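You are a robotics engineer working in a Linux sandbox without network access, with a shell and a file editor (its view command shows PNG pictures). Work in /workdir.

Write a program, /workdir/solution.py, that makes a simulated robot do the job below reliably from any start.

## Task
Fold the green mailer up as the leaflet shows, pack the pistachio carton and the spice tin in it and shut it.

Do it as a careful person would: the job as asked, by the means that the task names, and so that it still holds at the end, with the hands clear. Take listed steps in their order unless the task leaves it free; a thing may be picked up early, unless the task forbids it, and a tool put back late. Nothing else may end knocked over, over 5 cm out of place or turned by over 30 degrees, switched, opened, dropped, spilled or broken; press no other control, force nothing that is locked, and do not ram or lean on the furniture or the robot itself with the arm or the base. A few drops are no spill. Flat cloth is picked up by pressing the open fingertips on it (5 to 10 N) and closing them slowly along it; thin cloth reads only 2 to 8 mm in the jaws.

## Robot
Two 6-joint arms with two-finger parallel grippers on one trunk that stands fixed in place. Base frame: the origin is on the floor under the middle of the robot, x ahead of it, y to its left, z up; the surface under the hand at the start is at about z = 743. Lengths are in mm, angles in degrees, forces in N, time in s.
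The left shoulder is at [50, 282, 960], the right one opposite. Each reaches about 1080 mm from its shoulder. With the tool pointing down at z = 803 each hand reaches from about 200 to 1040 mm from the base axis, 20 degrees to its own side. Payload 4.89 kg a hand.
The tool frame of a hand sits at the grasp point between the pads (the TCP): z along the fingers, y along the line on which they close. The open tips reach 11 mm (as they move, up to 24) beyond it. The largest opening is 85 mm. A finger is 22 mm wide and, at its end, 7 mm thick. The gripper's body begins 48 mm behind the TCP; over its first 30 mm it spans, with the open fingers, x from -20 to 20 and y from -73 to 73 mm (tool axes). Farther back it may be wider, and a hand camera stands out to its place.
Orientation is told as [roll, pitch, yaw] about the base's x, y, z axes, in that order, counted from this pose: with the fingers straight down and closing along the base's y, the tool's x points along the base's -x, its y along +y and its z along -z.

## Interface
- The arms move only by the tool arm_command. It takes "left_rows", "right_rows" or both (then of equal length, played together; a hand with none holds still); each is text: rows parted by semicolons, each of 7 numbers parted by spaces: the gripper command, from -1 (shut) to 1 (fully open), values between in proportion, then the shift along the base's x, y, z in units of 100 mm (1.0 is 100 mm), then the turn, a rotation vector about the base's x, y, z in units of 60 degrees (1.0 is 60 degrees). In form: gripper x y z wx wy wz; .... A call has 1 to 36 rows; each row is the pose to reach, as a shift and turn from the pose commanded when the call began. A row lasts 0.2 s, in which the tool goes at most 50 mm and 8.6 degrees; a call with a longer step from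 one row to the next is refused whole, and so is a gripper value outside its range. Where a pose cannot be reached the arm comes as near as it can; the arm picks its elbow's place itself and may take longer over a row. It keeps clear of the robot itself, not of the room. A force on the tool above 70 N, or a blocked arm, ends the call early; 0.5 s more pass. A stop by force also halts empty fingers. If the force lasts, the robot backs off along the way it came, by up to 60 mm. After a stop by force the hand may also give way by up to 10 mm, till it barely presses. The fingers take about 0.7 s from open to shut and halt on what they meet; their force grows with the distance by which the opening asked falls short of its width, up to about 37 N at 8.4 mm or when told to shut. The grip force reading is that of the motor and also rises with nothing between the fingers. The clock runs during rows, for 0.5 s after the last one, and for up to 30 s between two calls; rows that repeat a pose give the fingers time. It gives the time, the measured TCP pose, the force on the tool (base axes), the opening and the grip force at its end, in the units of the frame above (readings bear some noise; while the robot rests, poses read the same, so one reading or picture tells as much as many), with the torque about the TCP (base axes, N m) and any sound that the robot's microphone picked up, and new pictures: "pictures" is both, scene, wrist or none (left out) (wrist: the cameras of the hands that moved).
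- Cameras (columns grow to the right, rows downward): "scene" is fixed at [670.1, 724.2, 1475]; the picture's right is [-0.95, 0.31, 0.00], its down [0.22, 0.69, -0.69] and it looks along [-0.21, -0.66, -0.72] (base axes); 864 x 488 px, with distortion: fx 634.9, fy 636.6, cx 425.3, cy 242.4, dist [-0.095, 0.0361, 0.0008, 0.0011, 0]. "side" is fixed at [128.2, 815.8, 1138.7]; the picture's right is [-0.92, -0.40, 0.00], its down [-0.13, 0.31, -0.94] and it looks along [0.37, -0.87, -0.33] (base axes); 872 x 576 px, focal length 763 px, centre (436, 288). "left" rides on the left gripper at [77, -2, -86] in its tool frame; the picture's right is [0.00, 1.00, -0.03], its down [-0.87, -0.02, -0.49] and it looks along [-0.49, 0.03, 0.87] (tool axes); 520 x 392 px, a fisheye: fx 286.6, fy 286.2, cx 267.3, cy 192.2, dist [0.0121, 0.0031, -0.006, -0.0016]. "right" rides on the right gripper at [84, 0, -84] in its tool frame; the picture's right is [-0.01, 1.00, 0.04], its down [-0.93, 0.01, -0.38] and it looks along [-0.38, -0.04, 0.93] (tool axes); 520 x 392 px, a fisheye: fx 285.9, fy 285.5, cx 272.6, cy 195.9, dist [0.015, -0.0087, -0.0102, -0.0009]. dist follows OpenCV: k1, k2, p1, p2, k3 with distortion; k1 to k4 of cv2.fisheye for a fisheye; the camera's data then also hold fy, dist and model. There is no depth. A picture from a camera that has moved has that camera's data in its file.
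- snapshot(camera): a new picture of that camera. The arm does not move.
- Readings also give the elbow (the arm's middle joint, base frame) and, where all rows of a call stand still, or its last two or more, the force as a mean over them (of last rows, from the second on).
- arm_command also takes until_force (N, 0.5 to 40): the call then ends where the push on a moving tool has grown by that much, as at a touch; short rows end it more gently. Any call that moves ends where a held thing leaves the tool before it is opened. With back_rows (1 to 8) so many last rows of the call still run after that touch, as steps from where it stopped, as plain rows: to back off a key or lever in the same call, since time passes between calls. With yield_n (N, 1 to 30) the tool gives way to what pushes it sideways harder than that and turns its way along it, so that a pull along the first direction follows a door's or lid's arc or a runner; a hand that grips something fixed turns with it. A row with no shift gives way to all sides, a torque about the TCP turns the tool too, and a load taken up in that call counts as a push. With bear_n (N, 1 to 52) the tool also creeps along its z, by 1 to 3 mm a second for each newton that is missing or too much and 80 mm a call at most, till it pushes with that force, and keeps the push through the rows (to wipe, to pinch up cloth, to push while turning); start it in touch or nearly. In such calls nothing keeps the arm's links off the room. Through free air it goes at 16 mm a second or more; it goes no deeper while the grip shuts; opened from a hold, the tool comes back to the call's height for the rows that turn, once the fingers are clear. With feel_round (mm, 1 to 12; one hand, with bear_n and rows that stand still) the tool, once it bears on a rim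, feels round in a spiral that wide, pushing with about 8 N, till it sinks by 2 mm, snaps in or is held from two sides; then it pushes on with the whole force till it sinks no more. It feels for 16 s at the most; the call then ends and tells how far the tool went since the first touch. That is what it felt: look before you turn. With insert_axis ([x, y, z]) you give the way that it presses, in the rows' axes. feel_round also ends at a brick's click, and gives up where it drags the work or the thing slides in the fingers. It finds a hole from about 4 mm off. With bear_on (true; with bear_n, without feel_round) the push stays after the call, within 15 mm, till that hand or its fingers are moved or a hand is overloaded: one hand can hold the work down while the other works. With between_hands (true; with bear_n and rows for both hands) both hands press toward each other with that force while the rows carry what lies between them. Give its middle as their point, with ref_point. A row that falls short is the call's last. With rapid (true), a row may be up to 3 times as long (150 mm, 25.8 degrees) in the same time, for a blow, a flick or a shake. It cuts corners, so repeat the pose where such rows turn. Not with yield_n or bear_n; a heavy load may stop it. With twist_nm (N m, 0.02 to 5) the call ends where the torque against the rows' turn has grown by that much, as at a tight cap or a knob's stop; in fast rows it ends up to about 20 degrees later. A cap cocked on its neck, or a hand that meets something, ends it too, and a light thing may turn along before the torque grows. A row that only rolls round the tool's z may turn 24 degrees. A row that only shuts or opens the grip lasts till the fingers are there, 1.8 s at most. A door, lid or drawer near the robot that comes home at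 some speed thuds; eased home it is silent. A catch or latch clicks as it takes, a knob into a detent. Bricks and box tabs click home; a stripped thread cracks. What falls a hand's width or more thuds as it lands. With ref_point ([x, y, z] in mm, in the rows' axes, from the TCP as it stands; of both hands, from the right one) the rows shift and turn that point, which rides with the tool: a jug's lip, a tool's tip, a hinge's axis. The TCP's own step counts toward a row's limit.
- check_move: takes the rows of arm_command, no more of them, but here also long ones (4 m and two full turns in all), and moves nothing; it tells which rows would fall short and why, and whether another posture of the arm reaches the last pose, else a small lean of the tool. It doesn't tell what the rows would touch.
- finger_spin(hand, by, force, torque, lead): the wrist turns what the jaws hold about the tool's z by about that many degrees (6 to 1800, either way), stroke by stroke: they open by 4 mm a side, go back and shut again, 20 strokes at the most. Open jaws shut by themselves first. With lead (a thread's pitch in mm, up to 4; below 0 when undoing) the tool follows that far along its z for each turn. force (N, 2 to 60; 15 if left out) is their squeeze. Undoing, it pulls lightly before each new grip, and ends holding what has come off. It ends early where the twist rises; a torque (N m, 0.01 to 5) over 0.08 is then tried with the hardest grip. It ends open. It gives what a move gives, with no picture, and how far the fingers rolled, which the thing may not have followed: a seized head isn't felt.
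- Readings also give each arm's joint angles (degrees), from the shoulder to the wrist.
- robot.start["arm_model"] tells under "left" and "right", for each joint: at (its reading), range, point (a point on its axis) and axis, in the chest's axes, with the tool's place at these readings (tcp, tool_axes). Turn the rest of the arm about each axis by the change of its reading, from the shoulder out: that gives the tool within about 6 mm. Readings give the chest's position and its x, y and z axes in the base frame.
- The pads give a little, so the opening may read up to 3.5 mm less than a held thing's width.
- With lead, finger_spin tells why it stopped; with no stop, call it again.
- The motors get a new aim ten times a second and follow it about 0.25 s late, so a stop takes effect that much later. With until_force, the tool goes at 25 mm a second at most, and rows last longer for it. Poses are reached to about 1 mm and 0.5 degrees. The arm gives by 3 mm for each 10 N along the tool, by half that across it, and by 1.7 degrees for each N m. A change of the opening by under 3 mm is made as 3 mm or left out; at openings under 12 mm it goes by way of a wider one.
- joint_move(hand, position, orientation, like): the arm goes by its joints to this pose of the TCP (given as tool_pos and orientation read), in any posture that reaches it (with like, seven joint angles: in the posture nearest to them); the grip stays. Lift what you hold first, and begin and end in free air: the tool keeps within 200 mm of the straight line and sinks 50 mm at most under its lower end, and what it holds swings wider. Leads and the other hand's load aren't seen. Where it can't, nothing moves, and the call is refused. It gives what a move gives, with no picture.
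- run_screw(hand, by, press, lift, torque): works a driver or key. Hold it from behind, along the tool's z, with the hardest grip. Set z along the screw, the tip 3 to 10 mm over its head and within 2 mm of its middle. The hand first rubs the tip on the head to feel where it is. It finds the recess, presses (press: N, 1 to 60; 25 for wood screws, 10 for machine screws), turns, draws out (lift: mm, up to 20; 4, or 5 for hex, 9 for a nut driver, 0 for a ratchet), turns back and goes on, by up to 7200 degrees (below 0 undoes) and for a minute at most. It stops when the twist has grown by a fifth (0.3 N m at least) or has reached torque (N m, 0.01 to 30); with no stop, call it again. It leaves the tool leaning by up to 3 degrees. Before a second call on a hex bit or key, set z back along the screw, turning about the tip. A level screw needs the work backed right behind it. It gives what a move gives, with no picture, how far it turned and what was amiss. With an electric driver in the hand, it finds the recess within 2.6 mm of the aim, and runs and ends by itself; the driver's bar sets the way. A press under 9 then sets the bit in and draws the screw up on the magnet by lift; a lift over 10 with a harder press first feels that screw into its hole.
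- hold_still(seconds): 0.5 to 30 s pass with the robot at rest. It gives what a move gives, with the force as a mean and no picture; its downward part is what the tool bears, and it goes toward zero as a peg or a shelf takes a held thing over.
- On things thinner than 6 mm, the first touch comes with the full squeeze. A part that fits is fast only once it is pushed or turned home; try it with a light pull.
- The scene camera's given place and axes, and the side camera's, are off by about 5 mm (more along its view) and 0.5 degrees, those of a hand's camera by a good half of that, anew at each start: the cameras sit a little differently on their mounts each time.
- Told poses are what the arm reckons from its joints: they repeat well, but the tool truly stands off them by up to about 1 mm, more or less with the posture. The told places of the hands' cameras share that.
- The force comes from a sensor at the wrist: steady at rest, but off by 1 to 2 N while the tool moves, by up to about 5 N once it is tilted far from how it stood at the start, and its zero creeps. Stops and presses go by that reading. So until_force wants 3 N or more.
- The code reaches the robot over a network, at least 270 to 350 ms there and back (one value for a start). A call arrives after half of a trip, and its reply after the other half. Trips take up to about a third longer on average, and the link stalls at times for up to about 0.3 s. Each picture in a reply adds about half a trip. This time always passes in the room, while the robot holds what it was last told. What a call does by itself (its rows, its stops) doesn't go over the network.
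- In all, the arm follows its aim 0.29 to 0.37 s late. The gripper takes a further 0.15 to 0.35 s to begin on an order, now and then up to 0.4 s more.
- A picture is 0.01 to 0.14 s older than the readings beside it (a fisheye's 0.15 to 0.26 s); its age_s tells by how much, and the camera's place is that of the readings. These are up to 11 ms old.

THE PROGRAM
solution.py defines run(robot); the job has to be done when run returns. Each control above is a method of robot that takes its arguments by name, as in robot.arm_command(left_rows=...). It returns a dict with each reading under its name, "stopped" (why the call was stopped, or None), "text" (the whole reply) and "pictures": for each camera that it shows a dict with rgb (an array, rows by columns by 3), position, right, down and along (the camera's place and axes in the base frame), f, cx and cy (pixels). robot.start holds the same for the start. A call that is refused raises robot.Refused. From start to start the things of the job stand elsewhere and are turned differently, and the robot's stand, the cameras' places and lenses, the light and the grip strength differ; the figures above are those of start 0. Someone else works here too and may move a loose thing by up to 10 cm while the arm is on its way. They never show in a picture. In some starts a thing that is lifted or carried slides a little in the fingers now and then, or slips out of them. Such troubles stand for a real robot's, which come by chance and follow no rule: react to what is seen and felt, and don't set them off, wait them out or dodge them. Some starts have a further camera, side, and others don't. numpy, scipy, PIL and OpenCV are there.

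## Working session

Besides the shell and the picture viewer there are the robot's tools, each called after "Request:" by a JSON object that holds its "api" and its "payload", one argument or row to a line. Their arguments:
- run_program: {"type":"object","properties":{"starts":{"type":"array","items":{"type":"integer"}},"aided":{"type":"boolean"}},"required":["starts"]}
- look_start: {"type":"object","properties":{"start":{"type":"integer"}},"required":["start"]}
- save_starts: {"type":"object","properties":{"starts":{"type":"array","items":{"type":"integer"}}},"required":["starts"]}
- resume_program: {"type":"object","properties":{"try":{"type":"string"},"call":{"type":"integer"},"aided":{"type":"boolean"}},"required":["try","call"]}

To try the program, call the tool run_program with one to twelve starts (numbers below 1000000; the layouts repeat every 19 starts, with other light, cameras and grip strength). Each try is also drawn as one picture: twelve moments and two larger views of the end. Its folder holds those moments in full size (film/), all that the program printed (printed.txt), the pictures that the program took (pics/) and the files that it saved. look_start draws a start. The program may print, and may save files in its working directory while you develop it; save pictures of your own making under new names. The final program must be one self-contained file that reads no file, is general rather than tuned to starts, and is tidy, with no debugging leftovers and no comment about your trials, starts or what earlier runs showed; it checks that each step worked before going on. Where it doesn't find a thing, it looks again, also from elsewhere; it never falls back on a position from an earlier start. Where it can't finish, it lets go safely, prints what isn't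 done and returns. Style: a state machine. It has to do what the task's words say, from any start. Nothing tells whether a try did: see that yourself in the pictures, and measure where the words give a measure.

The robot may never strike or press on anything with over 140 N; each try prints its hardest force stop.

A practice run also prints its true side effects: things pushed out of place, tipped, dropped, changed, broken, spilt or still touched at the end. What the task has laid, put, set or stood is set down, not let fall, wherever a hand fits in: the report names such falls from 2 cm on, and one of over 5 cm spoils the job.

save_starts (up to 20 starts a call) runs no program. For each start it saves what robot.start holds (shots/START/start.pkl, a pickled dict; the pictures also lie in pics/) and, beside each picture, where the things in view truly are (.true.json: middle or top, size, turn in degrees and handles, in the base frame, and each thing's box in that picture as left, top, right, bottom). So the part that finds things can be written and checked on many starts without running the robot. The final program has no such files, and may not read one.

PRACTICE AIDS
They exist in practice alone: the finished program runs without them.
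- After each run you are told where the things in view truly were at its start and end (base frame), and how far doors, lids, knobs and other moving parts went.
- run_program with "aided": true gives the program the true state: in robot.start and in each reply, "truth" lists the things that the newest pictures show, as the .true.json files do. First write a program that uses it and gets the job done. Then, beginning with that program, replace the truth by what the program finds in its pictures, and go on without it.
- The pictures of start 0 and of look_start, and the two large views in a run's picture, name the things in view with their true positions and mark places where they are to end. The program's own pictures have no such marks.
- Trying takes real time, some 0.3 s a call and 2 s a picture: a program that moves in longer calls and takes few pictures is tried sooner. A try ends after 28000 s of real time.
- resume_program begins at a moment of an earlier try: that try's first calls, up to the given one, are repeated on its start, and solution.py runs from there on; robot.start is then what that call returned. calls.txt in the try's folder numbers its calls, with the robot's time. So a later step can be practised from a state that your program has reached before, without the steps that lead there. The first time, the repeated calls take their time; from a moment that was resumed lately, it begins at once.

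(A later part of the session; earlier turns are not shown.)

Request:
{"api": "run_program", "payload": {
  "starts": [500,501,502,503,504,505,506,507,508,509]
}}

```text
start 500: the program ran to its end; ended at 940 s after 428 calls; force stops 0; side effects: none; picture: runs/059_start500/film.png
truly, at the start (base frame, mm): green mailer middle [641.0, 20.0, 747.0], turned -67.0 degrees; pistachio carton middle [449.0, 217.0, 754.0], turned 83.0 degrees; green mailer inside top [644.0, 22.0, 749.0], turned -67.0 degrees; spice tin middle [854.0, -258.0, 754.0], turned -72.0 degrees; green mailer left inner wall middle [566.0, 196.0, 747.0], turned to 0.0 degrees (shut 90.0, open 0.0); green mailer left wall top middle [579.0, 165.0, 747.0], turned to 0.0 degrees (shut 90.0, open 0.0); green mailer left outer wall middle [592.0, 134.0, 747.0], turned to -0.0 degrees (shut 90.0, open 0.0); green mailer left back ear middle [674.0, 159.0, 747.0], turned to 0.0 degrees (shut 90.0, open 0.0); green mailer left front ear middle [517.0, 92.0, 747.0], turned to -0.0 degrees (shut 90.0, open 0.0); green mailer left lid wing middle [759.0, 184.0, 747.0], turned to 0.0 degrees (shut 90.0, open 0.0); green mailer right front ear middle [607.0, -119.0, 747.0], turned to -0.0 degrees (shut 90.0, open 0.0); green mailer right inner wall middle [715.0, -156.0, 747.0], turned to 0.0 degrees (shut 90.0, open 0.0); green mailer right wall top middle [702.0, -125.0, 747.0], turned to 0.0 degrees (shut 90.0, open 0.0); green mailer right outer wall middle [689.0, -94.0, 747.0], turned to -0.0 degrees (shut 90.0, open 0.0); green mailer back wall middle [721.0, 54.0, 747.0], turned to -0.0 degrees (shut 90.0, open 0.0); green mailer front wall middle [561.0, -14.0, 747.0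], turned to 0.0 degrees (shut 90.0, open 0.0)
truly, at the end (base frame, mm): green mailer middle [654.0, 15.0, 747.0], turned -78.0 degrees; pistachio carton middle [648.0, 30.0, 757.0], turned -167.0 degrees; green mailer inside top [658.0, 15.0, 749.0], turned -78.0 degrees; spice tin middle [682.0, -28.0, 757.0], turned -26.0 degrees; green mailer right wall top middle [673.0, -74.0, 808.0], turned to 92.1 degrees (shut 90.0, open 0.0); green mailer left wall top middle [634.0, 103.0, 808.0], turned to 92.1 degrees (shut 90.0, open 0.0); green mailer left front ear middle [603.0, 96.0, 777.0], turned to 89.5 degrees (shut 90.0, open 0.0); green mailer right front ear middle [642.0, -80.0, 777.0], turned to 89.5 degrees (shut 90.0, open 0.0); green mailer right lid wing middle [672.0, -66.0, 784.0], turned to 89.0 degrees (shut 90.0, open 0.0); green mailer right outer wall middle [674.0, -77.0, 778.0], turned to 89.6 degrees (shut 90.0, open 0.0); green mailer left lid wing middle [637.0, 95.0, 784.0], turned to 89.0 degrees (shut 90.0, open 0.0); green mailer left outer wall middle [634.0, 106.0, 778.0], turned to 89.6 degrees (shut 90.0, open 0.0); green mailer right inner wall middle [673.0, -70.0, 778.0], turned to 87.2 degrees (shut 90.0, open 0.0); green mailer left inner wall middle [635.0, 99.0, 778.0], turned to 87.2 degrees (shut 90.0, open 0.0); green mailer right back ear middle [704.0, -67.0, 776.0], turned to 89.5 degrees (shut 90.0, open 0.0); green mailer left back ear middle [665.0, 109.0, 776.0], turned to 89.5 degrees (shut 90.0, open 0.0)
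truly, parts that move: green mailer left inner wall turns from 90 (shut) to 0 (open) degrees: 0 at the start, 0 to 111.2 on the way, 87.2 at the end; green mailer left wall top turns from 90 (shut) to 0 (open) degrees: 0 at the start, -0.1 to 93.4 on the way, 92.1 at the end; green mailer left outer wall turns from 90 (shut) to 0 (open) degrees: -0 at the start, -0 to 92.8 on the way, 89.6 at the end; green mailer left back ear turns from 90 (shut) to 0 (open) degrees: 0 at the start, -1 to 136.9 on the way, 89.5 at the end; green mailer left front ear turns from 90 (shut) to 0 (open) degrees: -0 at the start, -2.9 to 141.3 on the way, 89.5 at the end; green mailer left lid wing turns from 90 (shut) to 0 (open) degrees: 0 at the start, 0 to 93.5 on the way, 89 at the end; green mailer right front ear turns from 90 (shut) to 0 (open) degrees: -0 at the start, -2.8 to 139.3 on the way, 89.5 at the end; green mailer right inner wall turns from 90 (shut) to 0 (open) degrees: 0 at the start, 0 to 114.3 on the way, 87.2 at the end
The mailer is folded, packed and shut.

start 501: the program ran to its end; ended at 944 s after 436 calls; force stops 0; side effects: none; picture: runs/059_start501/film.png
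truly, at the start (base frame, mm): green mailer middle [551.0, -234.0, 734.0], turned -67.0 degrees; pistachio carton middle [644.0, 173.0, 742.0], turned 10.0 degrees; green mailer inside top [555.0, -233.0, 736.0], turned -67.0 degrees; spice tin middle [534.0, -432.0, 741.0], turned -92.0 degrees; green mailer left lid wing middle [669.0, -70.0, 734.0], turned to 0.0 degrees (shut 90.0, open 0.0); green mailer right inner wall middle [626.0, -410.0, 734.0], turned to 0.0 degrees (shut 90.0, open 0.0); green mailer left back ear middle [585.0, -95.0, 734.0], turned to 0.0 degrees (shut 90.0, open 0.0); green mailer right wall top middle [613.0, -380.0, 734.0], turned to 0.0 degrees (shut 90.0, open 0.0); green mailer right front ear middle [517.0, -374.0, 734.0], turned to -0.0 degrees (shut 90.0, open 0.0); green mailer right outer wall middle [600.0, -349.0, 734.0], turned to -0.0 degrees (shut 90.0, open 0.0); green mailer left inner wall middle [476.0, -59.0, 734.0], turned to 0.0 degrees (shut 90.0, open 0.0); green mailer left wall top middle [489.0, -89.0, 734.0], turned to 0.0 degrees (shut 90.0, open 0.0); green mailer left outer wall middle [502.0, -120.0, 734.0], turned to -0.0 degrees (shut 90.0, open 0.0); green mailer lid middle [709.0, -167.0, 734.0], turned to -0.0 degrees (shut 90.0, open 0.0); green mailer tuck flap middle [785.0, -135.0, 734.0], turned to -0.0 degrees (shut 90.0, open 0.0); green mailer right back ear middle [675.0, -307.0, 734.0], turned to 0.0 degrees (shut 90.0, open 0.0)
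truly, at the end (base frame, mm): green mailer middle [613.0, -181.0, 734.0], turned -92.0 degrees; pistachio carton middle [613.0, -164.0, 745.0], turned -2.0 degrees; green mailer inside top [617.0, -181.0, 736.0], turned -92.0 degrees; spice tin middle [632.0, -232.0, 744.0], turned -76.0 degrees; green mailer right wall top middle [610.0, -271.0, 795.0], turned to 92.4 degrees (shut 90.0, open 0.0); green mailer left wall top middle [616.0, -91.0, 795.0], turned to 92.1 degrees (shut 90.0, open 0.0); green mailer right front ear middle [578.0, -270.0, 764.0], turned to 89.5 degrees (shut 90.0, open 0.0); green mailer left front ear middle [584.0, -89.0, 764.0], turned to 89.5 degrees (shut 90.0, open 0.0); green mailer right lid wing middle [610.0, -263.0, 770.0], turned to 89.0 degrees (shut 90.0, open 0.0); green mailer right outer wall middle [610.0, -274.0, 765.0], turned to 89.6 degrees (shut 90.0, open 0.0); green mailer left lid wing middle [616.0, -98.0, 770.0], turned to 89.0 degrees (shut 90.0, open 0.0); green mailer left outer wall middle [616.0, -87.0, 765.0], turned to 89.6 degrees (shut 90.0, open 0.0); green mailer right inner wall middle [610.0, -267.0, 765.0], turned to 86.9 degrees (shut 90.0, open 0.0); green mailer left inner wall middle [616.0, -94.0, 765.0], turned to 87.2 degrees (shut 90.0, open 0.0); green mailer right back ear middle [640.0, -272.0, 763.0], turned to 89.5 degrees (shut 90.0, open 0.0); green mailer left back ear middle [647.0, -92.0, 763.0], turned to 89.5 degrees (shut 90.0, open 0.0)
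truly, parts that move: green mailer left lid wing turns from 90 (shut) to 0 (open) degrees: 0 at the start, -0.2 to 93.4 on the way, 89 at the end; green mailer right inner wall turns from 90 (shut) to 0 (open) degrees: 0 at the start, 0 to 110.9 on the way, 86.9 at the end; green mailer left back ear turns from 90 (shut) to 0 (open) degrees: 0 at the start, -1.1 to 136.9 on the way, 89.5 at the end; green mailer right wall top turns from 90 (shut) to 0 (open) degrees: 0 at the start, -0.2 to 93.6 on the way, 92.4 at the end; green mailer right front ear turns from 90 (shut) to 0 (open) degrees: -0 at the start, -3.1 to 142.6 on the way, 89.5 at the end; green mailer right outer wall turns from 90 (shut) to 0 (open) degrees: -0 at the start, -0.1 to 90.4 on the way, 89.6 at the end; green mailer left inner wall turns from 90 (shut) to 0 (open) degrees: 0 at the start, 0 to 110.9 on the way, 87.2 at the end; green mailer left wall top turns from 90 (shut) to 0 (open) degrees: 0 at the start, -0.1 to 93.3 on the way, 92.1 at the end
The mailer is folded, packed and shut.

start 502: the program ran to its end; ended at 1014 s after 451 calls; force stops 0; side effects: none; picture: runs/059_start502/film.png
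truly, at the start (base frame, mm): green mailer middle [722.0, -55.0, 743.0], turned -12.0 degrees; pistachio carton middle [556.0, 238.0, 751.0], turned -77.0 degrees; green mailer inside top [723.0, -51.0, 745.0], turned -12.0 degrees; spice tin middle [821.0, -237.0, 751.0], turned -49.0 degrees; green mailer left lid wing middle [655.0, 136.0, 743.0], turned to 0.0 degrees (shut 90.0, open 0.0); green mailer left back ear middle [627.0, 52.0, 743.0], turned to 0.0 degrees (shut 90.0, open 0.0); green mailer left inner wall middle [535.0, -16.0, 743.0], turned to 0.0 degrees (shut 90.0, open 0.0); green mailer left wall top middle [568.0, -23.0, 743.0], turned to 0.0 degrees (shut 90.0, open 0.0); green mailer front wall middle [705.0, -140.0, 743.0], turned to 0.0 degrees (shut 90.0, open 0.0); green mailer left outer wall middle [601.0, -30.0, 743.0], turned to -0.0 degrees (shut 90.0, open 0.0); green mailer left front ear middle [592.0, -115.0, 743.0], turned to -0.0 degrees (shut 90.0, open 0.0); green mailer lid middle [758.0, 114.0, 743.0], turned to -0.0 degrees (shut 90.0, open 0.0); green mailer right front ear middle [817.0, -162.0, 743.0], turned to -0.0 degrees (shut 90.0, open 0.0); green mailer tuck flap middle [774.0, 194.0, 743.0], turned to -0.0 degrees (shut 90.0, open 0.0); green mailer back wall middle [740.0, 31.0, 743.0], turned to -0.0 degrees (shut 90.0, open 0.0); green mailer right outer wall middle [844.0, -80.0, 743.0], turned to -0.0 degrees (shut 90.0, open 0.0)
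truly, at the end (base frame, mm): green mailer middle [666.0, -42.0, 743.0], turned -77.0 degrees; pistachio carton middle [663.0, -26.0, 754.0], turned -168.0 degrees; green mailer inside top [670.0, -41.0, 745.0], turned -77.0 degrees; spice tin middle [694.0, -84.0, 754.0], turned -44.0 degrees; green mailer left wall top middle [646.0, 46.0, 804.0], turned to 89.0 degrees (shut 90.0, open 0.0); green mailer right wall top middle [685.0, -130.0, 804.0], turned to 92.1 degrees (shut 90.0, open 0.0); green mailer left front ear middle [615.0, 39.0, 773.0], turned to 89.5 degrees (shut 90.0, open 0.0); green mailer right front ear middle [654.0, -137.0, 773.0], turned to 89.5 degrees (shut 90.0, open 0.0); green mailer left lid wing middle [649.0, 39.0, 780.0], turned to 89.0 degrees (shut 90.0, open 0.0); green mailer left outer wall middle [646.0, 49.0, 774.0], turned to 89.5 degrees (shut 90.0, open 0.0); green mailer right lid wing middle [684.0, -122.0, 780.0], turned to 89.0 degrees (shut 90.0, open 0.0); green mailer right outer wall middle [686.0, -133.0, 774.0], turned to 89.6 degrees (shut 90.0, open 0.0); green mailer left inner wall middle [647.0, 42.0, 774.0], turned to 90.3 degrees (shut 90.0, open 0.0); green mailer right inner wall middle [685.0, -126.0, 774.0], turned to 87.2 degrees (shut 90.0, open 0.0); green mailer left back ear middle [677.0, 53.0, 772.0], turned to 89.5 degrees (shut 90.0, open 0.0); green mailer right back ear middle [716.0, -123.0, 772.0], turned to 89.5 degrees (shut 90.0, open 0.0)
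truly, parts that move: green mailer left lid wing turns from 90 (shut) to 0 (open) degrees: 0 at the start, 0 to 94.3 on the way, 89 at the end; green mailer left back ear turns from 90 (shut) to 0 (open) degrees: 0 at the start, -1.1 to 135.4 on the way, 89.5 at the end; green mailer left inner wall turns from 90 (shut) to 0 (open) degrees: 0 at the start, 0 to 111.2 on the way, 90.3 at the end; green mailer left wall top turns from 90 (shut) to 0 (open) degrees: 0 at the start, -0.1 to 89.7 on the way, 89 at the end; green mailer front wall turns from 90 (shut) to 0 (open) degrees: 0 at the start, 0 to 138.3 on the way, 89.2 at the end; green mailer left outer wall turns from 90 (shut) to 0 (open) degrees: -0 at the start, -0 to 91.5 on the way, 89.5 at the end; green mailer left front ear turns from 90 (shut) to 0 (open) degrees: -0 at the start, -2.8 to 141 on the way, 89.5 at the end; green mailer lid turns from 90 (shut) to 0 (open) degrees: -0 at the start, -1.3 to 91.3 on the way, 91.2 at the end
The mailer is folded, packed and shut.

start 503: the program ran to its end; ended at 976 s after 454 calls; force stops 0; side effects: none; picture: runs/059_start503/film.png
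truly, at the start (base frame, mm): green mailer middle [445.0, -56.0, 748.0], turned -73.0 degrees; pistachio carton middle [420.0, 210.0, 755.0], turned -23.0 degrees; green mailer inside top [448.0, -55.0, 750.0], turned -73.0 degrees; spice tin middle [411.0, -323.0, 756.0], turned -85.0 degrees; green mailer left lid wing middle [579.0, 94.0, 748.0], turned to 0.0 degrees (shut 90.0, open 0.0); green mailer left back ear middle [493.0, 79.0, 748.0], turned to 0.0 degrees (shut 90.0, open 0.0); green mailer left wall top middle [398.0, 94.0, 748.0], turned to 0.0 degrees (shut 90.0, open 0.0); green mailer left inner wall middle [388.0, 126.0, 748.0], turned to 0.0 degrees (shut 90.0, open 0.0); green mailer left outer wall middle [408.0, 62.0, 748.0], turned to -0.0 degrees (shut 90.0, open 0.0); green mailer lid middle [609.0, -6.0, 748.0], turned to -0.0 degrees (shut 90.0, open 0.0); green mailer back wall middle [528.0, -31.0, 748.0], turned to -0.0 degrees (shut 90.0, open 0.0); green mailer tuck flap middle [687.0, 18.0, 748.0], turned to -0.0 degrees (shut 90.0, open 0.0); green mailer right inner wall middle [501.0, -239.0, 748.0], turned to 0.0 degrees (shut 90.0, open 0.0); green mailer right wall top middle [491.0, -207.0, 748.0], turned to 0.0 degrees (shut 90.0, open 0.0); green mailer right outer wall middle [481.0, -175.0, 748.0], turned to -0.0 degrees (shut 90.0, open 0.0); green mailer right back ear middle [560.0, -141.0, 748.0], turned to 0.0 degrees (shut 90.0, open 0.0)
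truly, at the end (base frame, mm): green mailer middle [569.0, -51.0, 748.0], turned -89.0 degrees; pistachio carton middle [566.0, -34.0, 758.0], turned 1.0 degrees; green mailer inside top [573.0, -51.0, 750.0], turned -89.0 degrees; spice tin middle [585.0, -100.0, 759.0], turned -42.0 degrees; green mailer right wall top middle [571.0, -141.0, 809.0], turned to 92.7 degrees (shut 90.0, open 0.0); green mailer left wall top middle [567.0, 39.0, 809.0], turned to 89.9 degrees (shut 90.0, open 0.0); green mailer right front ear middle [540.0, -142.0, 778.0], turned to 89.5 degrees (shut 90.0, open 0.0); green mailer left front ear middle [535.0, 38.0, 778.0], turned to 89.5 degrees (shut 90.0, open 0.0); green mailer right lid wing middle [572.0, -134.0, 784.0], turned to 89.0 degrees (shut 90.0, open 0.0); green mailer right outer wall middle [572.0, -145.0, 779.0], turned to 89.6 degrees (shut 90.0, open 0.0); green mailer left lid wing middle [568.0, 31.0, 784.0], turned to 89.0 degrees (shut 90.0, open 0.0); green mailer left outer wall middle [567.0, 42.0, 779.0], turned to 89.5 degrees (shut 90.0, open 0.0); green mailer right inner wall middle [571.0, -138.0, 779.0], turned to 86.6 degrees (shut 90.0, open 0.0); green mailer left inner wall middle [567.0, 35.0, 779.0], turned to 89.4 degrees (shut 90.0, open 0.0); green mailer right back ear middle [602.0, -141.0, 777.0], turned to 89.5 degrees (shut 90.0, open 0.0); green mailer left back ear middle [598.0, 40.0, 777.0], turned to 89.5 degrees (shut 90.0, open 0.0)
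truly, parts that move: green mailer left lid wing turns from 90 (shut) to 0 (open) degrees: 0 at the start, -0.4 to 94.2 on the way, 89 at the end; green mailer left back ear turns from 90 (shut) to 0 (open) degrees: 0 at the start, -1.1 to 136.5 on the way, 89.5 at the end; green mailer left wall top turns from 90 (shut) to 0 (open) degrees: 0 at the start, -0.1 to 90.9 on the way, 89.9 at the end; green mailer left inner wall turns from 90 (shut) to 0 (open) degrees: 0 at the start, 0 to 109.9 on the way, 89.4 at the end; green mailer left outer wall turns from 90 (shut) to 0 (open) degrees: -0 at the start, -0 to 91.2 on the way, 89.5 at the end; green mailer lid turns from 90 (shut) to 0 (open) degrees: -0 at the start, -1.8 to 91.2 on the way, 91.2 at the end; green mailer back wall turns from 90 (shut) to 0 (open) degrees: -0 at the start, -0 to 135.2 on the way, 91.3 at the end; green mailer tuck flap turns from 90 (shut) to 0 (open) degrees: -0 at the start, -0 to 122 on the way, 88.4 at the end
The mailer is folded, packed and shut.

start 504: the program ran to its end; ended at 896 s after 405 calls; force stops 0; side effects: none; picture: runs/059_start504/film.png
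truly, at the start (base frame, mm): green mailer middle [568.0, 137.0, 742.0], turned -97.0 degrees; pistachio carton middle [496.0, 505.0, 748.0], turned -1.0 degrees; green mailer inside top [572.0, 137.0, 743.0], turned -97.0 degrees; spice tin middle [695.0, -121.0, 748.0], turned -62.0 degrees; green mailer left inner wall middle [590.0, 327.0, 742.0], turned to 0.0 degrees (shut 90.0, open 0.0); green mailer left wall top middle [586.0, 294.0, 742.0], turned to 0.0 degrees (shut 90.0, open 0.0); green mailer left outer wall middle [582.0, 260.0, 742.0], turned to -0.0 degrees (shut 90.0, open 0.0); green mailer right wall top middle [550.0, -20.0, 742.0], turned to 0.0 degrees (shut 90.0, open 0.0); green mailer right inner wall middle [546.0, -53.0, 742.0], turned to 0.0 degrees (shut 90.0, open 0.0); green mailer right outer wall middle [554.0, 14.0, 742.0], turned to -0.0 degrees (shut 90.0, open 0.0); green mailer left front ear middle [496.0, 261.0, 742.0], turned to -0.0 degrees (shut 90.0, open 0.0); green mailer right back ear middle [640.0, 13.0, 742.0], turned to 0.0 degrees (shut 90.0, open 0.0); green mailer left back ear middle [666.0, 242.0, 742.0], turned to 0.0 degrees (shut 90.0, open 0.0); green mailer right front ear middle [470.0, 33.0, 742.0], turned to -0.0 degrees (shut 90.0, open 0.0); green mailer right lid wing middle [728.0, 14.0, 742.0], turned to 0.0 degrees (shut 90.0, open 0.0); green mailer back wall middle [655.0, 127.0, 742.0], turned to -0.0 degrees (shut 90.0, open 0.0)
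truly, at the end (base frame, mm): green mailer middle [608.0, 178.0, 742.0], turned -78.0 degrees; pistachio carton middle [605.0, 195.0, 751.0], turned 12.0 degrees; green mailer inside top [612.0, 179.0, 743.0], turned -78.0 degrees; spice tin middle [638.0, 130.0, 751.0], turned -15.0 degrees; green mailer right wall top middle [626.0, 90.0, 803.0], turned to 91.2 degrees (shut 90.0, open 0.0); green mailer left wall top middle [589.0, 266.0, 803.0], turned to 92.6 degrees (shut 90.0, open 0.0); green mailer right front ear middle [595.0, 83.0, 771.0], turned to 89.5 degrees (shut 90.0, open 0.0); green mailer left front ear middle [558.0, 260.0, 771.0], turned to 89.5 degrees (shut 90.0, open 0.0); green mailer right lid wing middle [625.0, 98.0, 778.0], turned to 89.0 degrees (shut 90.0, open 0.0); green mailer left lid wing middle [591.0, 259.0, 778.0], turned to 89.0 degrees (shut 90.0, open 0.0); green mailer right outer wall middle [627.0, 87.0, 773.0], turned to 89.5 degrees (shut 90.0, open 0.0); green mailer left outer wall middle [588.0, 270.0, 773.0], turned to 89.6 degrees (shut 90.0, open 0.0); green mailer right inner wall middle [626.0, 94.0, 773.0], turned to 88.1 degrees (shut 90.0, open 0.0); green mailer left inner wall middle [590.0, 263.0, 773.0], turned to 86.7 degrees (shut 90.0, open 0.0); green mailer right back ear middle [657.0, 96.0, 771.0], turned to 89.5 degrees (shut 90.0, open 0.0); green mailer left back ear middle [619.0, 273.0, 771.0], turned to 89.5 degrees (shut 90.0, open 0.0)
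truly, parts that move: green mailer left inner wall turns from 90 (shut) to 0 (open) degrees: 0 at the start, 0 to 110.2 on the way, 86.7 at the end; green mailer left wall top turns from 90 (shut) to 0 (open) degrees: 0 at the start, -0.1 to 93.9 on the way, 92.6 at the end; green mailer left outer wall turns from 90 (shut) to 0 (open) degrees: -0 at the start, -0 to 92.4 on the way, 89.6 at the end; green mailer right wall top turns from 90 (shut) to 0 (open) degrees: 0 at the start, -0.2 to 92.4 on the way, 91.2 at the end; green mailer right inner wall turns from 90 (shut) to 0 (open) degrees: 0 at the start, 0 to 108.2 on the way, 88.1 at the end; green mailer right outer wall turns from 90 (shut) to 0 (open) degrees: -0 at the start, -0 to 90.4 on the way, 89.5 at the end; green mailer left front ear turns from 90 (shut) to 0 (open) degrees: -0 at the start, -2.8 to 142.1 on the way, 89.5 at the end; green mailer right back ear turns from 90 (shut) to 0 (open) degrees: 0 at the start, -1.1 to 139.2 on the way, 89.5 at the end
The mailer is folded, packed and shut.

start 505: the program ran to its end; ended at 991 s after 441 calls; force stops 0; side effects: none; picture: runs/059_start505/film.png
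truly, at the start (base frame, mm): green mailer middle [662.0, -16.0, 735.0], turned -126.0 degrees; pistachio carton middle [696.0, 229.0, 742.0], turned -67.0 degrees; green mailer inside top [665.0, -19.0, 737.0], turned -126.0 degrees; spice tin middle [567.0, -338.0, 742.0], turned -84.0 degrees; green mailer right lid wing middle [739.0, -203.0, 735.0], turned to 0.0 degrees (shut 90.0, open 0.0); green mailer right back ear middle [662.0, -160.0, 735.0], turned to 0.0 degrees (shut 90.0, open 0.0); green mailer left front ear middle [661.0, 127.0, 735.0], turned to -0.0 degrees (shut 90.0, open 0.0); green mailer left inner wall middle [775.0, 138.0, 735.0], turned to 0.0 degrees (shut 90.0, open 0.0); green mailer left wall top middle [755.0, 111.0, 735.0], turned to 0.0 degrees (shut 90.0, open 0.0); green mailer right inner wall middle [548.0, -170.0, 735.0], turned to 0.0 degrees (shut 90.0, open 0.0); green mailer right wall top middle [568.0, -143.0, 735.0], turned to 0.0 degrees (shut 90.0, open 0.0); green mailer left outer wall middle [735.0, 84.0, 735.0], turned to -0.0 degrees (shut 90.0, open 0.0); green mailer lid middle [800.0, -119.0, 735.0], turned to -0.0 degrees (shut 90.0, open 0.0); green mailer right outer wall middle [588.0, -116.0, 735.0], turned to -0.0 degrees (shut 90.0, open 0.0); green mailer tuck flap middle [866.0, -167.0, 735.0], turned to -0.0 degrees (shut 90.0, open 0.0); green mailer back wall middle [732.0, -68.0, 735.0], turned to -0.0 degrees (shut 90.0, open 0.0)
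truly, at the end (base frame, mm): green mailer middle [609.0, -12.0, 735.0], turned -94.0 degrees; pistachio carton middle [605.0, 5.0, 745.0], turned -4.0 degrees; green mailer inside top [613.0, -13.0, 737.0], turned -94.0 degrees; spice tin middle [626.0, -60.0, 745.0], turned -24.0 degrees; green mailer right wall top middle [602.0, -102.0, 796.0], turned to 92.7 degrees (shut 90.0, open 0.0); green mailer left wall top middle [616.0, 78.0, 796.0], turned to 92.7 degrees (shut 90.0, open 0.0); green mailer right front ear middle [570.0, -100.0, 765.0], turned to 89.5 degrees (shut 90.0, open 0.0); green mailer left front ear middle [584.0, 80.0, 765.0], turned to 89.5 degrees (shut 90.0, open 0.0); green mailer right lid wing middle [603.0, -94.0, 771.0], turned to 89.0 degrees (shut 90.0, open 0.0); green mailer right outer wall middle [602.0, -106.0, 766.0], turned to 89.6 degrees (shut 90.0, open 0.0); green mailer left lid wing middle [616.0, 70.0, 771.0], turned to 89.0 degrees (shut 90.0, open 0.0); green mailer left outer wall middle [616.0, 81.0, 766.0], turned to 89.6 degrees (shut 90.0, open 0.0); green mailer right inner wall middle [602.0, -98.0, 766.0], turned to 86.7 degrees (shut 90.0, open 0.0); green mailer left inner wall middle [615.0, 74.0, 766.0], turned to 86.6 degrees (shut 90.0, open 0.0); green mailer right back ear middle [633.0, -104.0, 764.0], turned to 89.5 degrees (shut 90.0, open 0.0); green mailer left back ear middle [646.0, 75.0, 764.0], turned to 89.5 degrees (shut 90.0, open 0.0)
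truly, parts that move: green mailer right lid wing turns from 90 (shut) to 0 (open) degrees: 0 at the start, -0.5 to 93 on the way, 89 at the end; green mailer right back ear turns from 90 (shut) to 0 (open) degrees: 0 at the start, -1.1 to 138.1 on the way, 89.5 at the end; green mailer left front ear turns from 90 (shut) to 0 (open) degrees: -0 at the start, -2.8 to 141.8 on the way, 89.5 at the end; green mailer left inner wall turns from 90 (shut) to 0 (open) degrees: 0 at the start, 0 to 111.5 on the way, 86.6 at the end; green mailer left wall top turns from 90 (shut) to 0 (open) degrees: 0 at the start, -0.1 to 93.8 on the way, 92.7 at the end; green mailer right inner wall turns from 90 (shut) to 0 (open) degrees: 0 at the start, 0 to 111.5 on the way, 86.7 at the end; green mailer right wall top turns from 90 (shut) to 0 (open) degrees: 0 at the start, -0.2 to 93.9 on the way, 92.7 at the end; green mailer left outer wall turns from 90 (shut) to 0 (open) degrees: -0 at the start, -0 to 92.2 on the way, 89.6 at the end
The mailer is folded, packed and shut.

start 506: the program ran to its end; ended at 958 s after 433 calls; force stops 0; side effects: none; picture: runs/059_start506/film.png
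truly, at the start (base frame, mm): green mailer middle [529.0, -172.0, 747.0], turned -106.0 degrees; pistachio carton middle [583.0, 165.0, 754.0], turned -34.0 degrees; green mailer inside top [533.0, -173.0, 749.0], turned -106.0 degrees; spice tin middle [519.0, -479.0, 755.0], turned -88.0 degrees; green mailer left inner wall middle [580.0, 12.0, 747.0], turned to 0.0 degrees (shut 90.0, open 0.0); green mailer left wall top middle [571.0, -20.0, 747.0], turned to 0.0 degrees (shut 90.0, open 0.0); green mailer left outer wall middle [562.0, -52.0, 747.0], turned to -0.0 degrees (shut 90.0, open 0.0); green mailer left front ear middle [477.0, -38.0, 747.0], turned to -0.0 degrees (shut 90.0, open 0.0); green mailer right inner wall middle [477.0, -356.0, 747.0], turned to 0.0 degrees (shut 90.0, open 0.0); green mailer right wall top middle [486.0, -324.0, 747.0], turned to 0.0 degrees (shut 90.0, open 0.0); green mailer right outer wall middle [495.0, -291.0, 747.0], turned to -0.0 degrees (shut 90.0, open 0.0); green mailer right back ear middle [580.0, -305.0, 747.0], turned to 0.0 degrees (shut 90.0, open 0.0); green mailer left back ear middle [642.0, -84.0, 747.0], turned to 0.0 degrees (shut 90.0, open 0.0); green mailer right front ear middle [415.0, -259.0, 747.0], turned to -0.0 degrees (shut 90.0, open 0.0); green mailer right lid wing middle [667.0, -319.0, 747.0], turned to 0.0 degrees (shut 90.0, open 0.0); green mailer back wall middle [613.0, -195.0, 747.0], turned to -0.0 degrees (shut 90.0, open 0.0)
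truly, at the end (base frame, mm): green mailer middle [612.0, -186.0, 747.0], turned -92.0 degrees; pistachio carton middle [611.0, -169.0, 757.0], turned -2.0 degrees; green mailer inside top [616.0, -186.0, 749.0], turned -92.0 degrees; spice tin middle [630.0, -235.0, 758.0], turned -52.0 degrees; green mailer left wall top middle [615.0, -96.0, 808.0], turned to 91.8 degrees (shut 90.0, open 0.0); green mailer right wall top middle [610.0, -276.0, 808.0], turned to 92.4 degrees (shut 90.0, open 0.0); green mailer right front ear middle [578.0, -275.0, 777.0], turned to 89.5 degrees (shut 90.0, open 0.0); green mailer left front ear middle [583.0, -95.0, 777.0], turned to 89.5 degrees (shut 90.0, open 0.0); green mailer right lid wing middle [610.0, -268.0, 783.0], turned to 89.0 degrees (shut 90.0, open 0.0); green mailer left lid wing middle [616.0, -104.0, 783.0], turned to 89.0 degrees (shut 90.0, open 0.0); green mailer right outer wall middle [609.0, -280.0, 778.0], turned to 89.6 degrees (shut 90.0, open 0.0); green mailer left outer wall middle [615.0, -93.0, 778.0], turned to 89.5 degrees (shut 90.0, open 0.0); green mailer right inner wall middle [610.0, -272.0, 778.0], turned to 86.9 degrees (shut 90.0, open 0.0); green mailer left inner wall middle [615.0, -100.0, 778.0], turned to 87.5 degrees (shut 90.0, open 0.0); green mailer left back ear middle [646.0, -97.0, 776.0], turned to 89.5 degrees (shut 90.0, open 0.0); green mailer right back ear middle [640.0, -277.0, 776.0], turned to 89.5 degrees (shut 90.0, open 0.0)
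truly, parts that move: green mailer left inner wall turns from 90 (shut) to 0 (open) degrees: 0 at the start, 0 to 115.6 on the way, 87.5 at the end; green mailer left wall top turns from 90 (shut) to 0 (open) degrees: 0 at the start, -0.1 to 93 on the way, 91.8 at the end; green mailer left outer wall turns from 90 (shut) to 0 (open) degrees: -0 at the start, -0 to 91.6 on the way, 89.5 at the end; green mailer left front ear turns from 90 (shut) to 0 (open) degrees: -0 at the start, -3 to 140.4 on the way, 89.5 at the end; green mailer right inner wall turns from 90 (shut) to 0 (open) degrees: 0 at the start, 0 to 110.2 on the way, 86.9 at the end; green mailer right wall top turns from 90 (shut) to 0 (open) degrees: 0 at the start, -0.2 to 93.7 on the way, 92.4 at the end; green mailer right outer wall turns from 90 (shut) to 0 (open) degrees: -0 at the start, -0.1 to 90.5 on the way, 89.6 at the end; green mailer right back ear turns from 90 (shut) to 0 (open) degrees: 0 at the start, -1.1 to 138.8 on the way, 89.5 at the end
pack carton: the thing slipped out of the jaws
The mailer is folded, packed and shut.

start 507: the program ran to its end; ended at 998 s after 454 calls; force stops 0; side effects: none; picture: runs/059_start507/film.png
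truly, at the start (base frame, mm): green mailer middle [459.0, -42.0, 750.0], turned -68.0 degrees; pistachio carton middle [557.0, 253.0, 757.0], turned -105.0 degrees; green mailer inside top [463.0, -40.0, 752.0], turned -68.0 degrees; spice tin middle [472.0, -429.0, 758.0], turned -113.0 degrees; green mailer left lid wing middle [580.0, 120.0, 750.0], turned to 0.0 degrees (shut 90.0, open 0.0); green mailer tuck flap middle [694.0, 54.0, 750.0], turned to -0.0 degrees (shut 90.0, open 0.0); green mailer left back ear middle [495.0, 97.0, 750.0], turned to 0.0 degrees (shut 90.0, open 0.0); green mailer lid middle [619.0, 23.0, 750.0], turned to -0.0 degrees (shut 90.0, open 0.0); green mailer right inner wall middle [531.0, -219.0, 750.0], turned to 0.0 degrees (shut 90.0, open 0.0); green mailer right wall top middle [518.0, -188.0, 750.0], turned to 0.0 degrees (shut 90.0, open 0.0); mailer leaflet middle [930.0, -167.0, 881.0], turned -108.0 degrees; green mailer back wall middle [540.0, -9.0, 750.0], turned to -0.0 degrees (shut 90.0, open 0.0); green mailer right back ear middle [581.0, -116.0, 750.0], turned to 0.0 degrees (shut 90.0, open 0.0); green mailer left inner wall middle [387.0, 135.0, 750.0], turned to 0.0 degrees (shut 90.0, open 0.0); green mailer left wall top middle [400.0, 105.0, 750.0], turned to 0.0 degrees (shut 90.0, open 0.0); green mailer right outer wall middle [505.0, -157.0, 750.0], turned to -0.0 degrees (shut 90.0, open 0.0)
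truly, at the end (base frame, mm): green mailer middle [618.0, -48.0, 750.0], turned -92.0 degrees; pistachio carton middle [618.0, -32.0, 760.0], turned -2.0 degrees; green mailer inside top [622.0, -48.0, 752.0], turned -92.0 degrees; spice tin middle [632.0, -96.0, 761.0], turned -51.0 degrees; green mailer left wall top middle [620.0, 42.0, 811.0], turned to 92.2 degrees (shut 90.0, open 0.0); green mailer right wall top middle [615.0, -138.0, 811.0], turned to 91.8 degrees (shut 90.0, open 0.0); green mailer left front ear middle [589.0, 43.0, 780.0], turned to 89.5 degrees (shut 90.0, open 0.0); green mailer right front ear middle [583.0, -137.0, 780.0], turned to 89.5 degrees (shut 90.0, open 0.0); green mailer left lid wing middle [621.0, 34.0, 786.0], turned to 89.0 degrees (shut 90.0, open 0.0); green mailer left outer wall middle [621.0, 45.0, 781.0], turned to 89.6 degrees (shut 90.0, open 0.0); green mailer right lid wing middle [616.0, -131.0, 786.0], turned to 89.0 degrees (shut 90.0, open 0.0); green mailer right outer wall middle [615.0, -142.0, 781.0], turned to 89.5 degrees (shut 90.0, open 0.0); green mailer left inner wall middle [620.0, 38.0, 781.0], turned to 87.1 degrees (shut 90.0, open 0.0); green mailer right inner wall middle [615.0, -135.0, 781.0], turned to 87.6 degrees (shut 90.0, open 0.0); green mailer left back ear middle [651.0, 41.0, 779.0], turned to 89.5 degrees (shut 90.0, open 0.0); green mailer right back ear middle [646.0, -139.0, 779.0], turned to 89.5 degrees (shut 90.0, open 0.0)
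truly, parts that move: green mailer left lid wing turns from 90 (shut) to 0 (open) degrees: 0 at the start, 0 to 94 on the way, 89 at the end; green mailer tuck flap turns from 90 (shut) to 0 (open) degrees: -0 at the start, -0 to 121.2 on the way, 88.3 at the end; green mailer left back ear turns from 90 (shut) to 0 (open) degrees: 0 at the start, -1 to 138.8 on the way, 89.5 at the end; green mailer lid turns from 90 (shut) to 0 (open) degrees: -0 at the start, -1.7 to 91.3 on the way, 91.2 at the end; green mailer right inner wall turns from 90 (shut) to 0 (open) degrees: 0 at the start, 0 to 118.6 on the way, 87.6 at the end; green mailer right wall top turns from 90 (shut) to 0 (open) degrees: 0 at the start, -0.2 to 93 on the way, 91.8 at the end; green mailer back wall turns from 90 (shut) to 0 (open) degrees: -0 at the start, -0 to 135.1 on the way, 91.3 at the end; green mailer right back ear turns from 90 (shut) to 0 (open) degrees: 0 at the start, -1 to 138.9 on the way, 89.5 at the end
The mailer is folded, packed and shut.

start 508: the program ran to its end; ended at 1007 s after 465 calls; force stops 0; side effects: none; picture: runs/059_start508/film.png
truly, at the start (base frame, mm): green mailer middle [419.0, -257.0, 737.0], turned -55.0 degrees; pistachio carton middle [513.0, 53.0, 745.0], turned -99.0 degrees; green mailer inside top [423.0, -255.0, 739.0], turned -55.0 degrees; spice tin middle [381.0, -501.0, 745.0], turned -107.0 degrees; green mailer left lid wing middle [502.0, -72.0, 737.0], turned to 0.0 degrees (shut 90.0, open 0.0); green mailer tuck flap middle [628.0, -112.0, 737.0], turned to -0.0 degrees (shut 90.0, open 0.0); green mailer lid middle [561.0, -159.0, 737.0], turned to -0.0 degrees (shut 90.0, open 0.0); green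 mailer left back ear middle [424.0, -114.0, 737.0], turned to 0.0 degrees (shut 90.0, open 0.0); green mailer right front ear middle [415.0, -400.0, 737.0], turned to -0.0 degrees (shut 90.0, open 0.0); green mailer right inner wall middle [528.0, -414.0, 737.0], turned to 0.0 degrees (shut 90.0, open 0.0); green mailer right wall top middle [509.0, -387.0, 737.0], turned to 0.0 degrees (shut 90.0, open 0.0); green mailer back wall middle [491.0, -207.0, 737.0], turned to -0.0 degrees (shut 90.0, open 0.0); green mailer right outer wall middle [490.0, -359.0, 737.0], turned to -0.0 degrees (shut 90.0, open 0.0); green mailer right lid wing middle [621.0, -244.0, 737.0], turned to 0.0 degrees (shut 90.0, open 0.0); green mailer left outer wall middle [349.0, -155.0, 737.0], turned to -0.0 degrees (shut 90.0, open 0.0); green mailer left wall top middle [330.0, -127.0, 737.0], turned to 0.0 degrees (shut 90.0, open 0.0)
truly, at the end (base frame, mm): green mailer middle [574.0, -168.0, 737.0], turned -92.0 degrees; pistachio carton middle [575.0, -151.0, 748.0], turned -3.0 degrees; green mailer inside top [578.0, -168.0, 739.0], turned -92.0 degrees; spice tin middle [593.0, -218.0, 748.0], turned -15.0 degrees; green mailer right wall top middle [571.0, -258.0, 798.0], turned to 92.7 degrees (shut 90.0, open 0.0); green mailer left wall top middle [577.0, -78.0, 798.0], turned to 91.9 degrees (shut 90.0, open 0.0); green mailer right front ear middle [539.0, -257.0, 767.0], turned to 89.5 degrees (shut 90.0, open 0.0); green mailer left front ear middle [546.0, -76.0, 767.0], turned to 89.5 degrees (shut 90.0, open 0.0); green mailer right lid wing middle [572.0, -250.0, 774.0], turned to 89.0 degrees (shut 90.0, open 0.0); green mailer right outer wall middle [571.0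, -261.0, 768.0], turned to 89.6 degrees (shut 90.0, open 0.0); green mailer left lid wing middle [578.0, -85.0, 774.0], turned to 89.0 degrees (shut 90.0, open 0.0); green mailer left outer wall middle [578.0, -74.0, 768.0], turned to 89.5 degrees (shut 90.0, open 0.0); green mailer right inner wall middle [571.0, -254.0, 768.0], turned to 86.6 degrees (shut 90.0, open 0.0); green mailer left inner wall middle [577.0, -81.0, 768.0], turned to 87.5 degrees (shut 90.0, open 0.0); green mailer right back ear middle [602.0, -259.0, 766.0], turned to 89.5 degrees (shut 90.0, open 0.0); green mailer left back ear middle [608.0, -79.0, 766.0], turned to 89.5 degrees (shut 90.0, open 0.0)
truly, parts that move: green mailer left lid wing turns from 90 (shut) to 0 (open) degrees: 0 at the start, -0.3 to 93.3 on the way, 89 at the end; green mailer tuck flap turns from 90 (shut) to 0 (open) degrees: -0 at the start, -0 to 123.3 on the way, 88.4 at the end; green mailer lid turns from 90 (shut) to 0 (open) degrees: -0 at the start, -1.2 to 91.2 on the way, 91.2 at the end; green mailer left back ear turns from 90 (shut) to 0 (open) degrees: 0 at the start, -1 to 136.1 on the way, 89.5 at the end; green mailer right front ear turns from 90 (shut) to 0 (open) degrees: -0 at the start, -3.5 to 143.7 on the way, 89.5 at the end; green mailer right inner wall turns from 90 (shut) to 0 (open) degrees: 0 at the start, 0 to 111.1 on the way, 86.6 at the end; green mailer right wall top turns from 90 (shut) to 0 (open) degrees: 0 at the start, -0.2 to 93.9 on the way, 92.7 at the end; green mailer back wall turns from 90 (shut) to 0 (open) degrees: -0 at the start, -0 to 135.1 on the way, 91.3 at the end
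The mailer is folded, packed and shut.

start 509: the program ran to its end; ended at 938 s after 430 calls; force stops 0; side effects: none; picture: runs/059_start509/film.png
truly, at the start (base frame, mm): green mailer middle [570.0, -206.0, 732.0], turned -52.0 degrees; pistachio carton middle [593.0, 144.0, 739.0], turned 97.0 degrees; green mailer inside top [573.0, -204.0, 733.0], turned -52.0 degrees; spice tin middle [492.0, -455.0, 739.0], turned -104.0 degrees; green mailer left lid wing middle [641.0, -17.0, 732.0], turned to 0.0 degrees (shut 90.0, open 0.0); green mailer left back ear middle [566.0, -63.0, 732.0], turned to 0.0 degrees (shut 90.0, open 0.0); green mailer left inner wall middle [451.0, -56.0, 732.0], turned to 0.0 degrees (shut 90.0, open 0.0); green mailer lid middle [705.0, -100.0, 732.0], turned to -0.0 degrees (shut 90.0, open 0.0); green mailer tuck flap middle [769.0, -49.0, 732.0], turned to -0.0 degrees (shut 90.0, open 0.0); green mailer left wall top middle [472.0, -82.0, 732.0], turned to 0.0 degrees (shut 90.0, open 0.0); green mailer right front ear middle [573.0, -350.0, 732.0], turned to -0.0 degrees (shut 90.0, open 0.0); green mailer left outer wall middle [493.0, -109.0, 732.0], turned to -0.0 degrees (shut 90.0, open 0.0); green mailer back wall middle [638.0, -152.0, 732.0], turned to -0.0 degrees (shut 90.0, open 0.0); green mailer front wall middle [501.0, -260.0, 732.0], turned to 0.0 degrees (shut 90.0, open 0.0); green mailer right outer wall middle [646.0, -304.0, 732.0], turned to -0.0 degrees (shut 90.0, open 0.0); green mailer right wall top middle [667.0, -330.0, 732.0], turned to 0.0 degrees (shut 90.0, open 0.0)
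truly, at the end (base frame, mm): green mailer middle [614.0, -184.0, 732.0], turned -93.0 degrees; pistachio carton middle [618.0, -168.0, 742.0], turned 177.0 degrees; green mailer inside top [618.0, -184.0, 733.0], turned -93.0 degrees; spice tin middle [632.0, -231.0, 742.0], turned -40.0 degrees; green mailer right wall top middle [610.0, -274.0, 793.0], turned to 92.5 degrees (shut 90.0, open 0.0); green mailer left wall top middle [618.0, -94.0, 793.0], turned to 91.8 degrees (shut 90.0, open 0.0); green mailer right front ear middle [578.0, -272.0, 762.0], turned to 89.5 degrees (shut 90.0, open 0.0); green mailer left front ear middle [586.0, -92.0, 762.0], turned to 89.5 degrees (shut 90.0, open 0.0); green mailer right lid wing middle [611.0, -266.0, 768.0], turned to 89.0 degrees (shut 90.0, open 0.0); green mailer right outer wall middle [609.0, -277.0, 763.0], turned to 89.6 degrees (shut 90.0, open 0.0); green mailer left lid wing middle [618.0, -102.0, 768.0], turned to 89.0 degrees (shut 90.0, open 0.0); green mailer left outer wall middle [618.0, -90.0, 763.0], turned to 89.5 degrees (shut 90.0, open 0.0); green mailer right inner wall middle [610.0, -270.0, 763.0], turned to 86.8 degrees (shut 90.0, open 0.0); green mailer left inner wall middle [618.0, -98.0, 763.0], turned to 87.5 degrees (shut 90.0, open 0.0); green mailer right back ear middle [640.0, -275.0, 761.0], turned to 89.5 degrees (shut 90.0, open 0.0); green mailer left back ear middle [649.0, -95.0, 761.0], turned to 89.5 degrees (shut 90.0, open 0.0)
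truly, parts that move: green mailer left lid wing turns from 90 (shut) to 0 (open) degrees: 0 at the start, 0 to 93.9 on the way, 89 at the end; green mailer left back ear turns from 90 (shut) to 0 (open) degrees: 0 at the start, -1 to 137.4 on the way, 89.5 at the end; green mailer left inner wall turns from 90 (shut) to 0 (open) degrees: 0 at the start, 0 to 111.2 on the way, 87.5 at the end; green mailer lid turns from 90 (shut) to 0 (open) degrees: -0 at the start, -1.8 to 91.2 on the way, 91.2 at the end; green mailer tuck flap turns from 90 (shut) to 0 (open) degrees: -0 at the start, -0 to 122.6 on the way, 88.4 at the end; green mailer left wall top turns from 90 (shut) to 0 (open) degrees: 0 at the start, -0.1 to 93 on the way, 91.8 at the end; green mailer right front ear turns from 90 (shut) to 0 (open) degrees: -0 at the start, -2.6 to 141.8 on the way, 89.5 at the end; green mailer left outer wall turns from 90 (shut) to 0 (open) degrees: -0 at the start, -0 to 91.5 on the way, 89.5 at the end
square blank: the jaws are empty
The mailer is folded, packed and shut.
```

```bash
cd /workdir && cmp solution.py final_059.py && echo same && wc -l solution.py && python -m py_compile solution.py && grep -nE "open\(|pickle|imwrite|truth|np\.load|np\.save" solution.py | head; ls runs | tail -12
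```

```text
same
1479 solution.py
057_start62
058_start62
059_start500
059_start501
059_start502
059_start503
059_start504
059_start505
059_start506
059_start507
059_start508
059_start509
```

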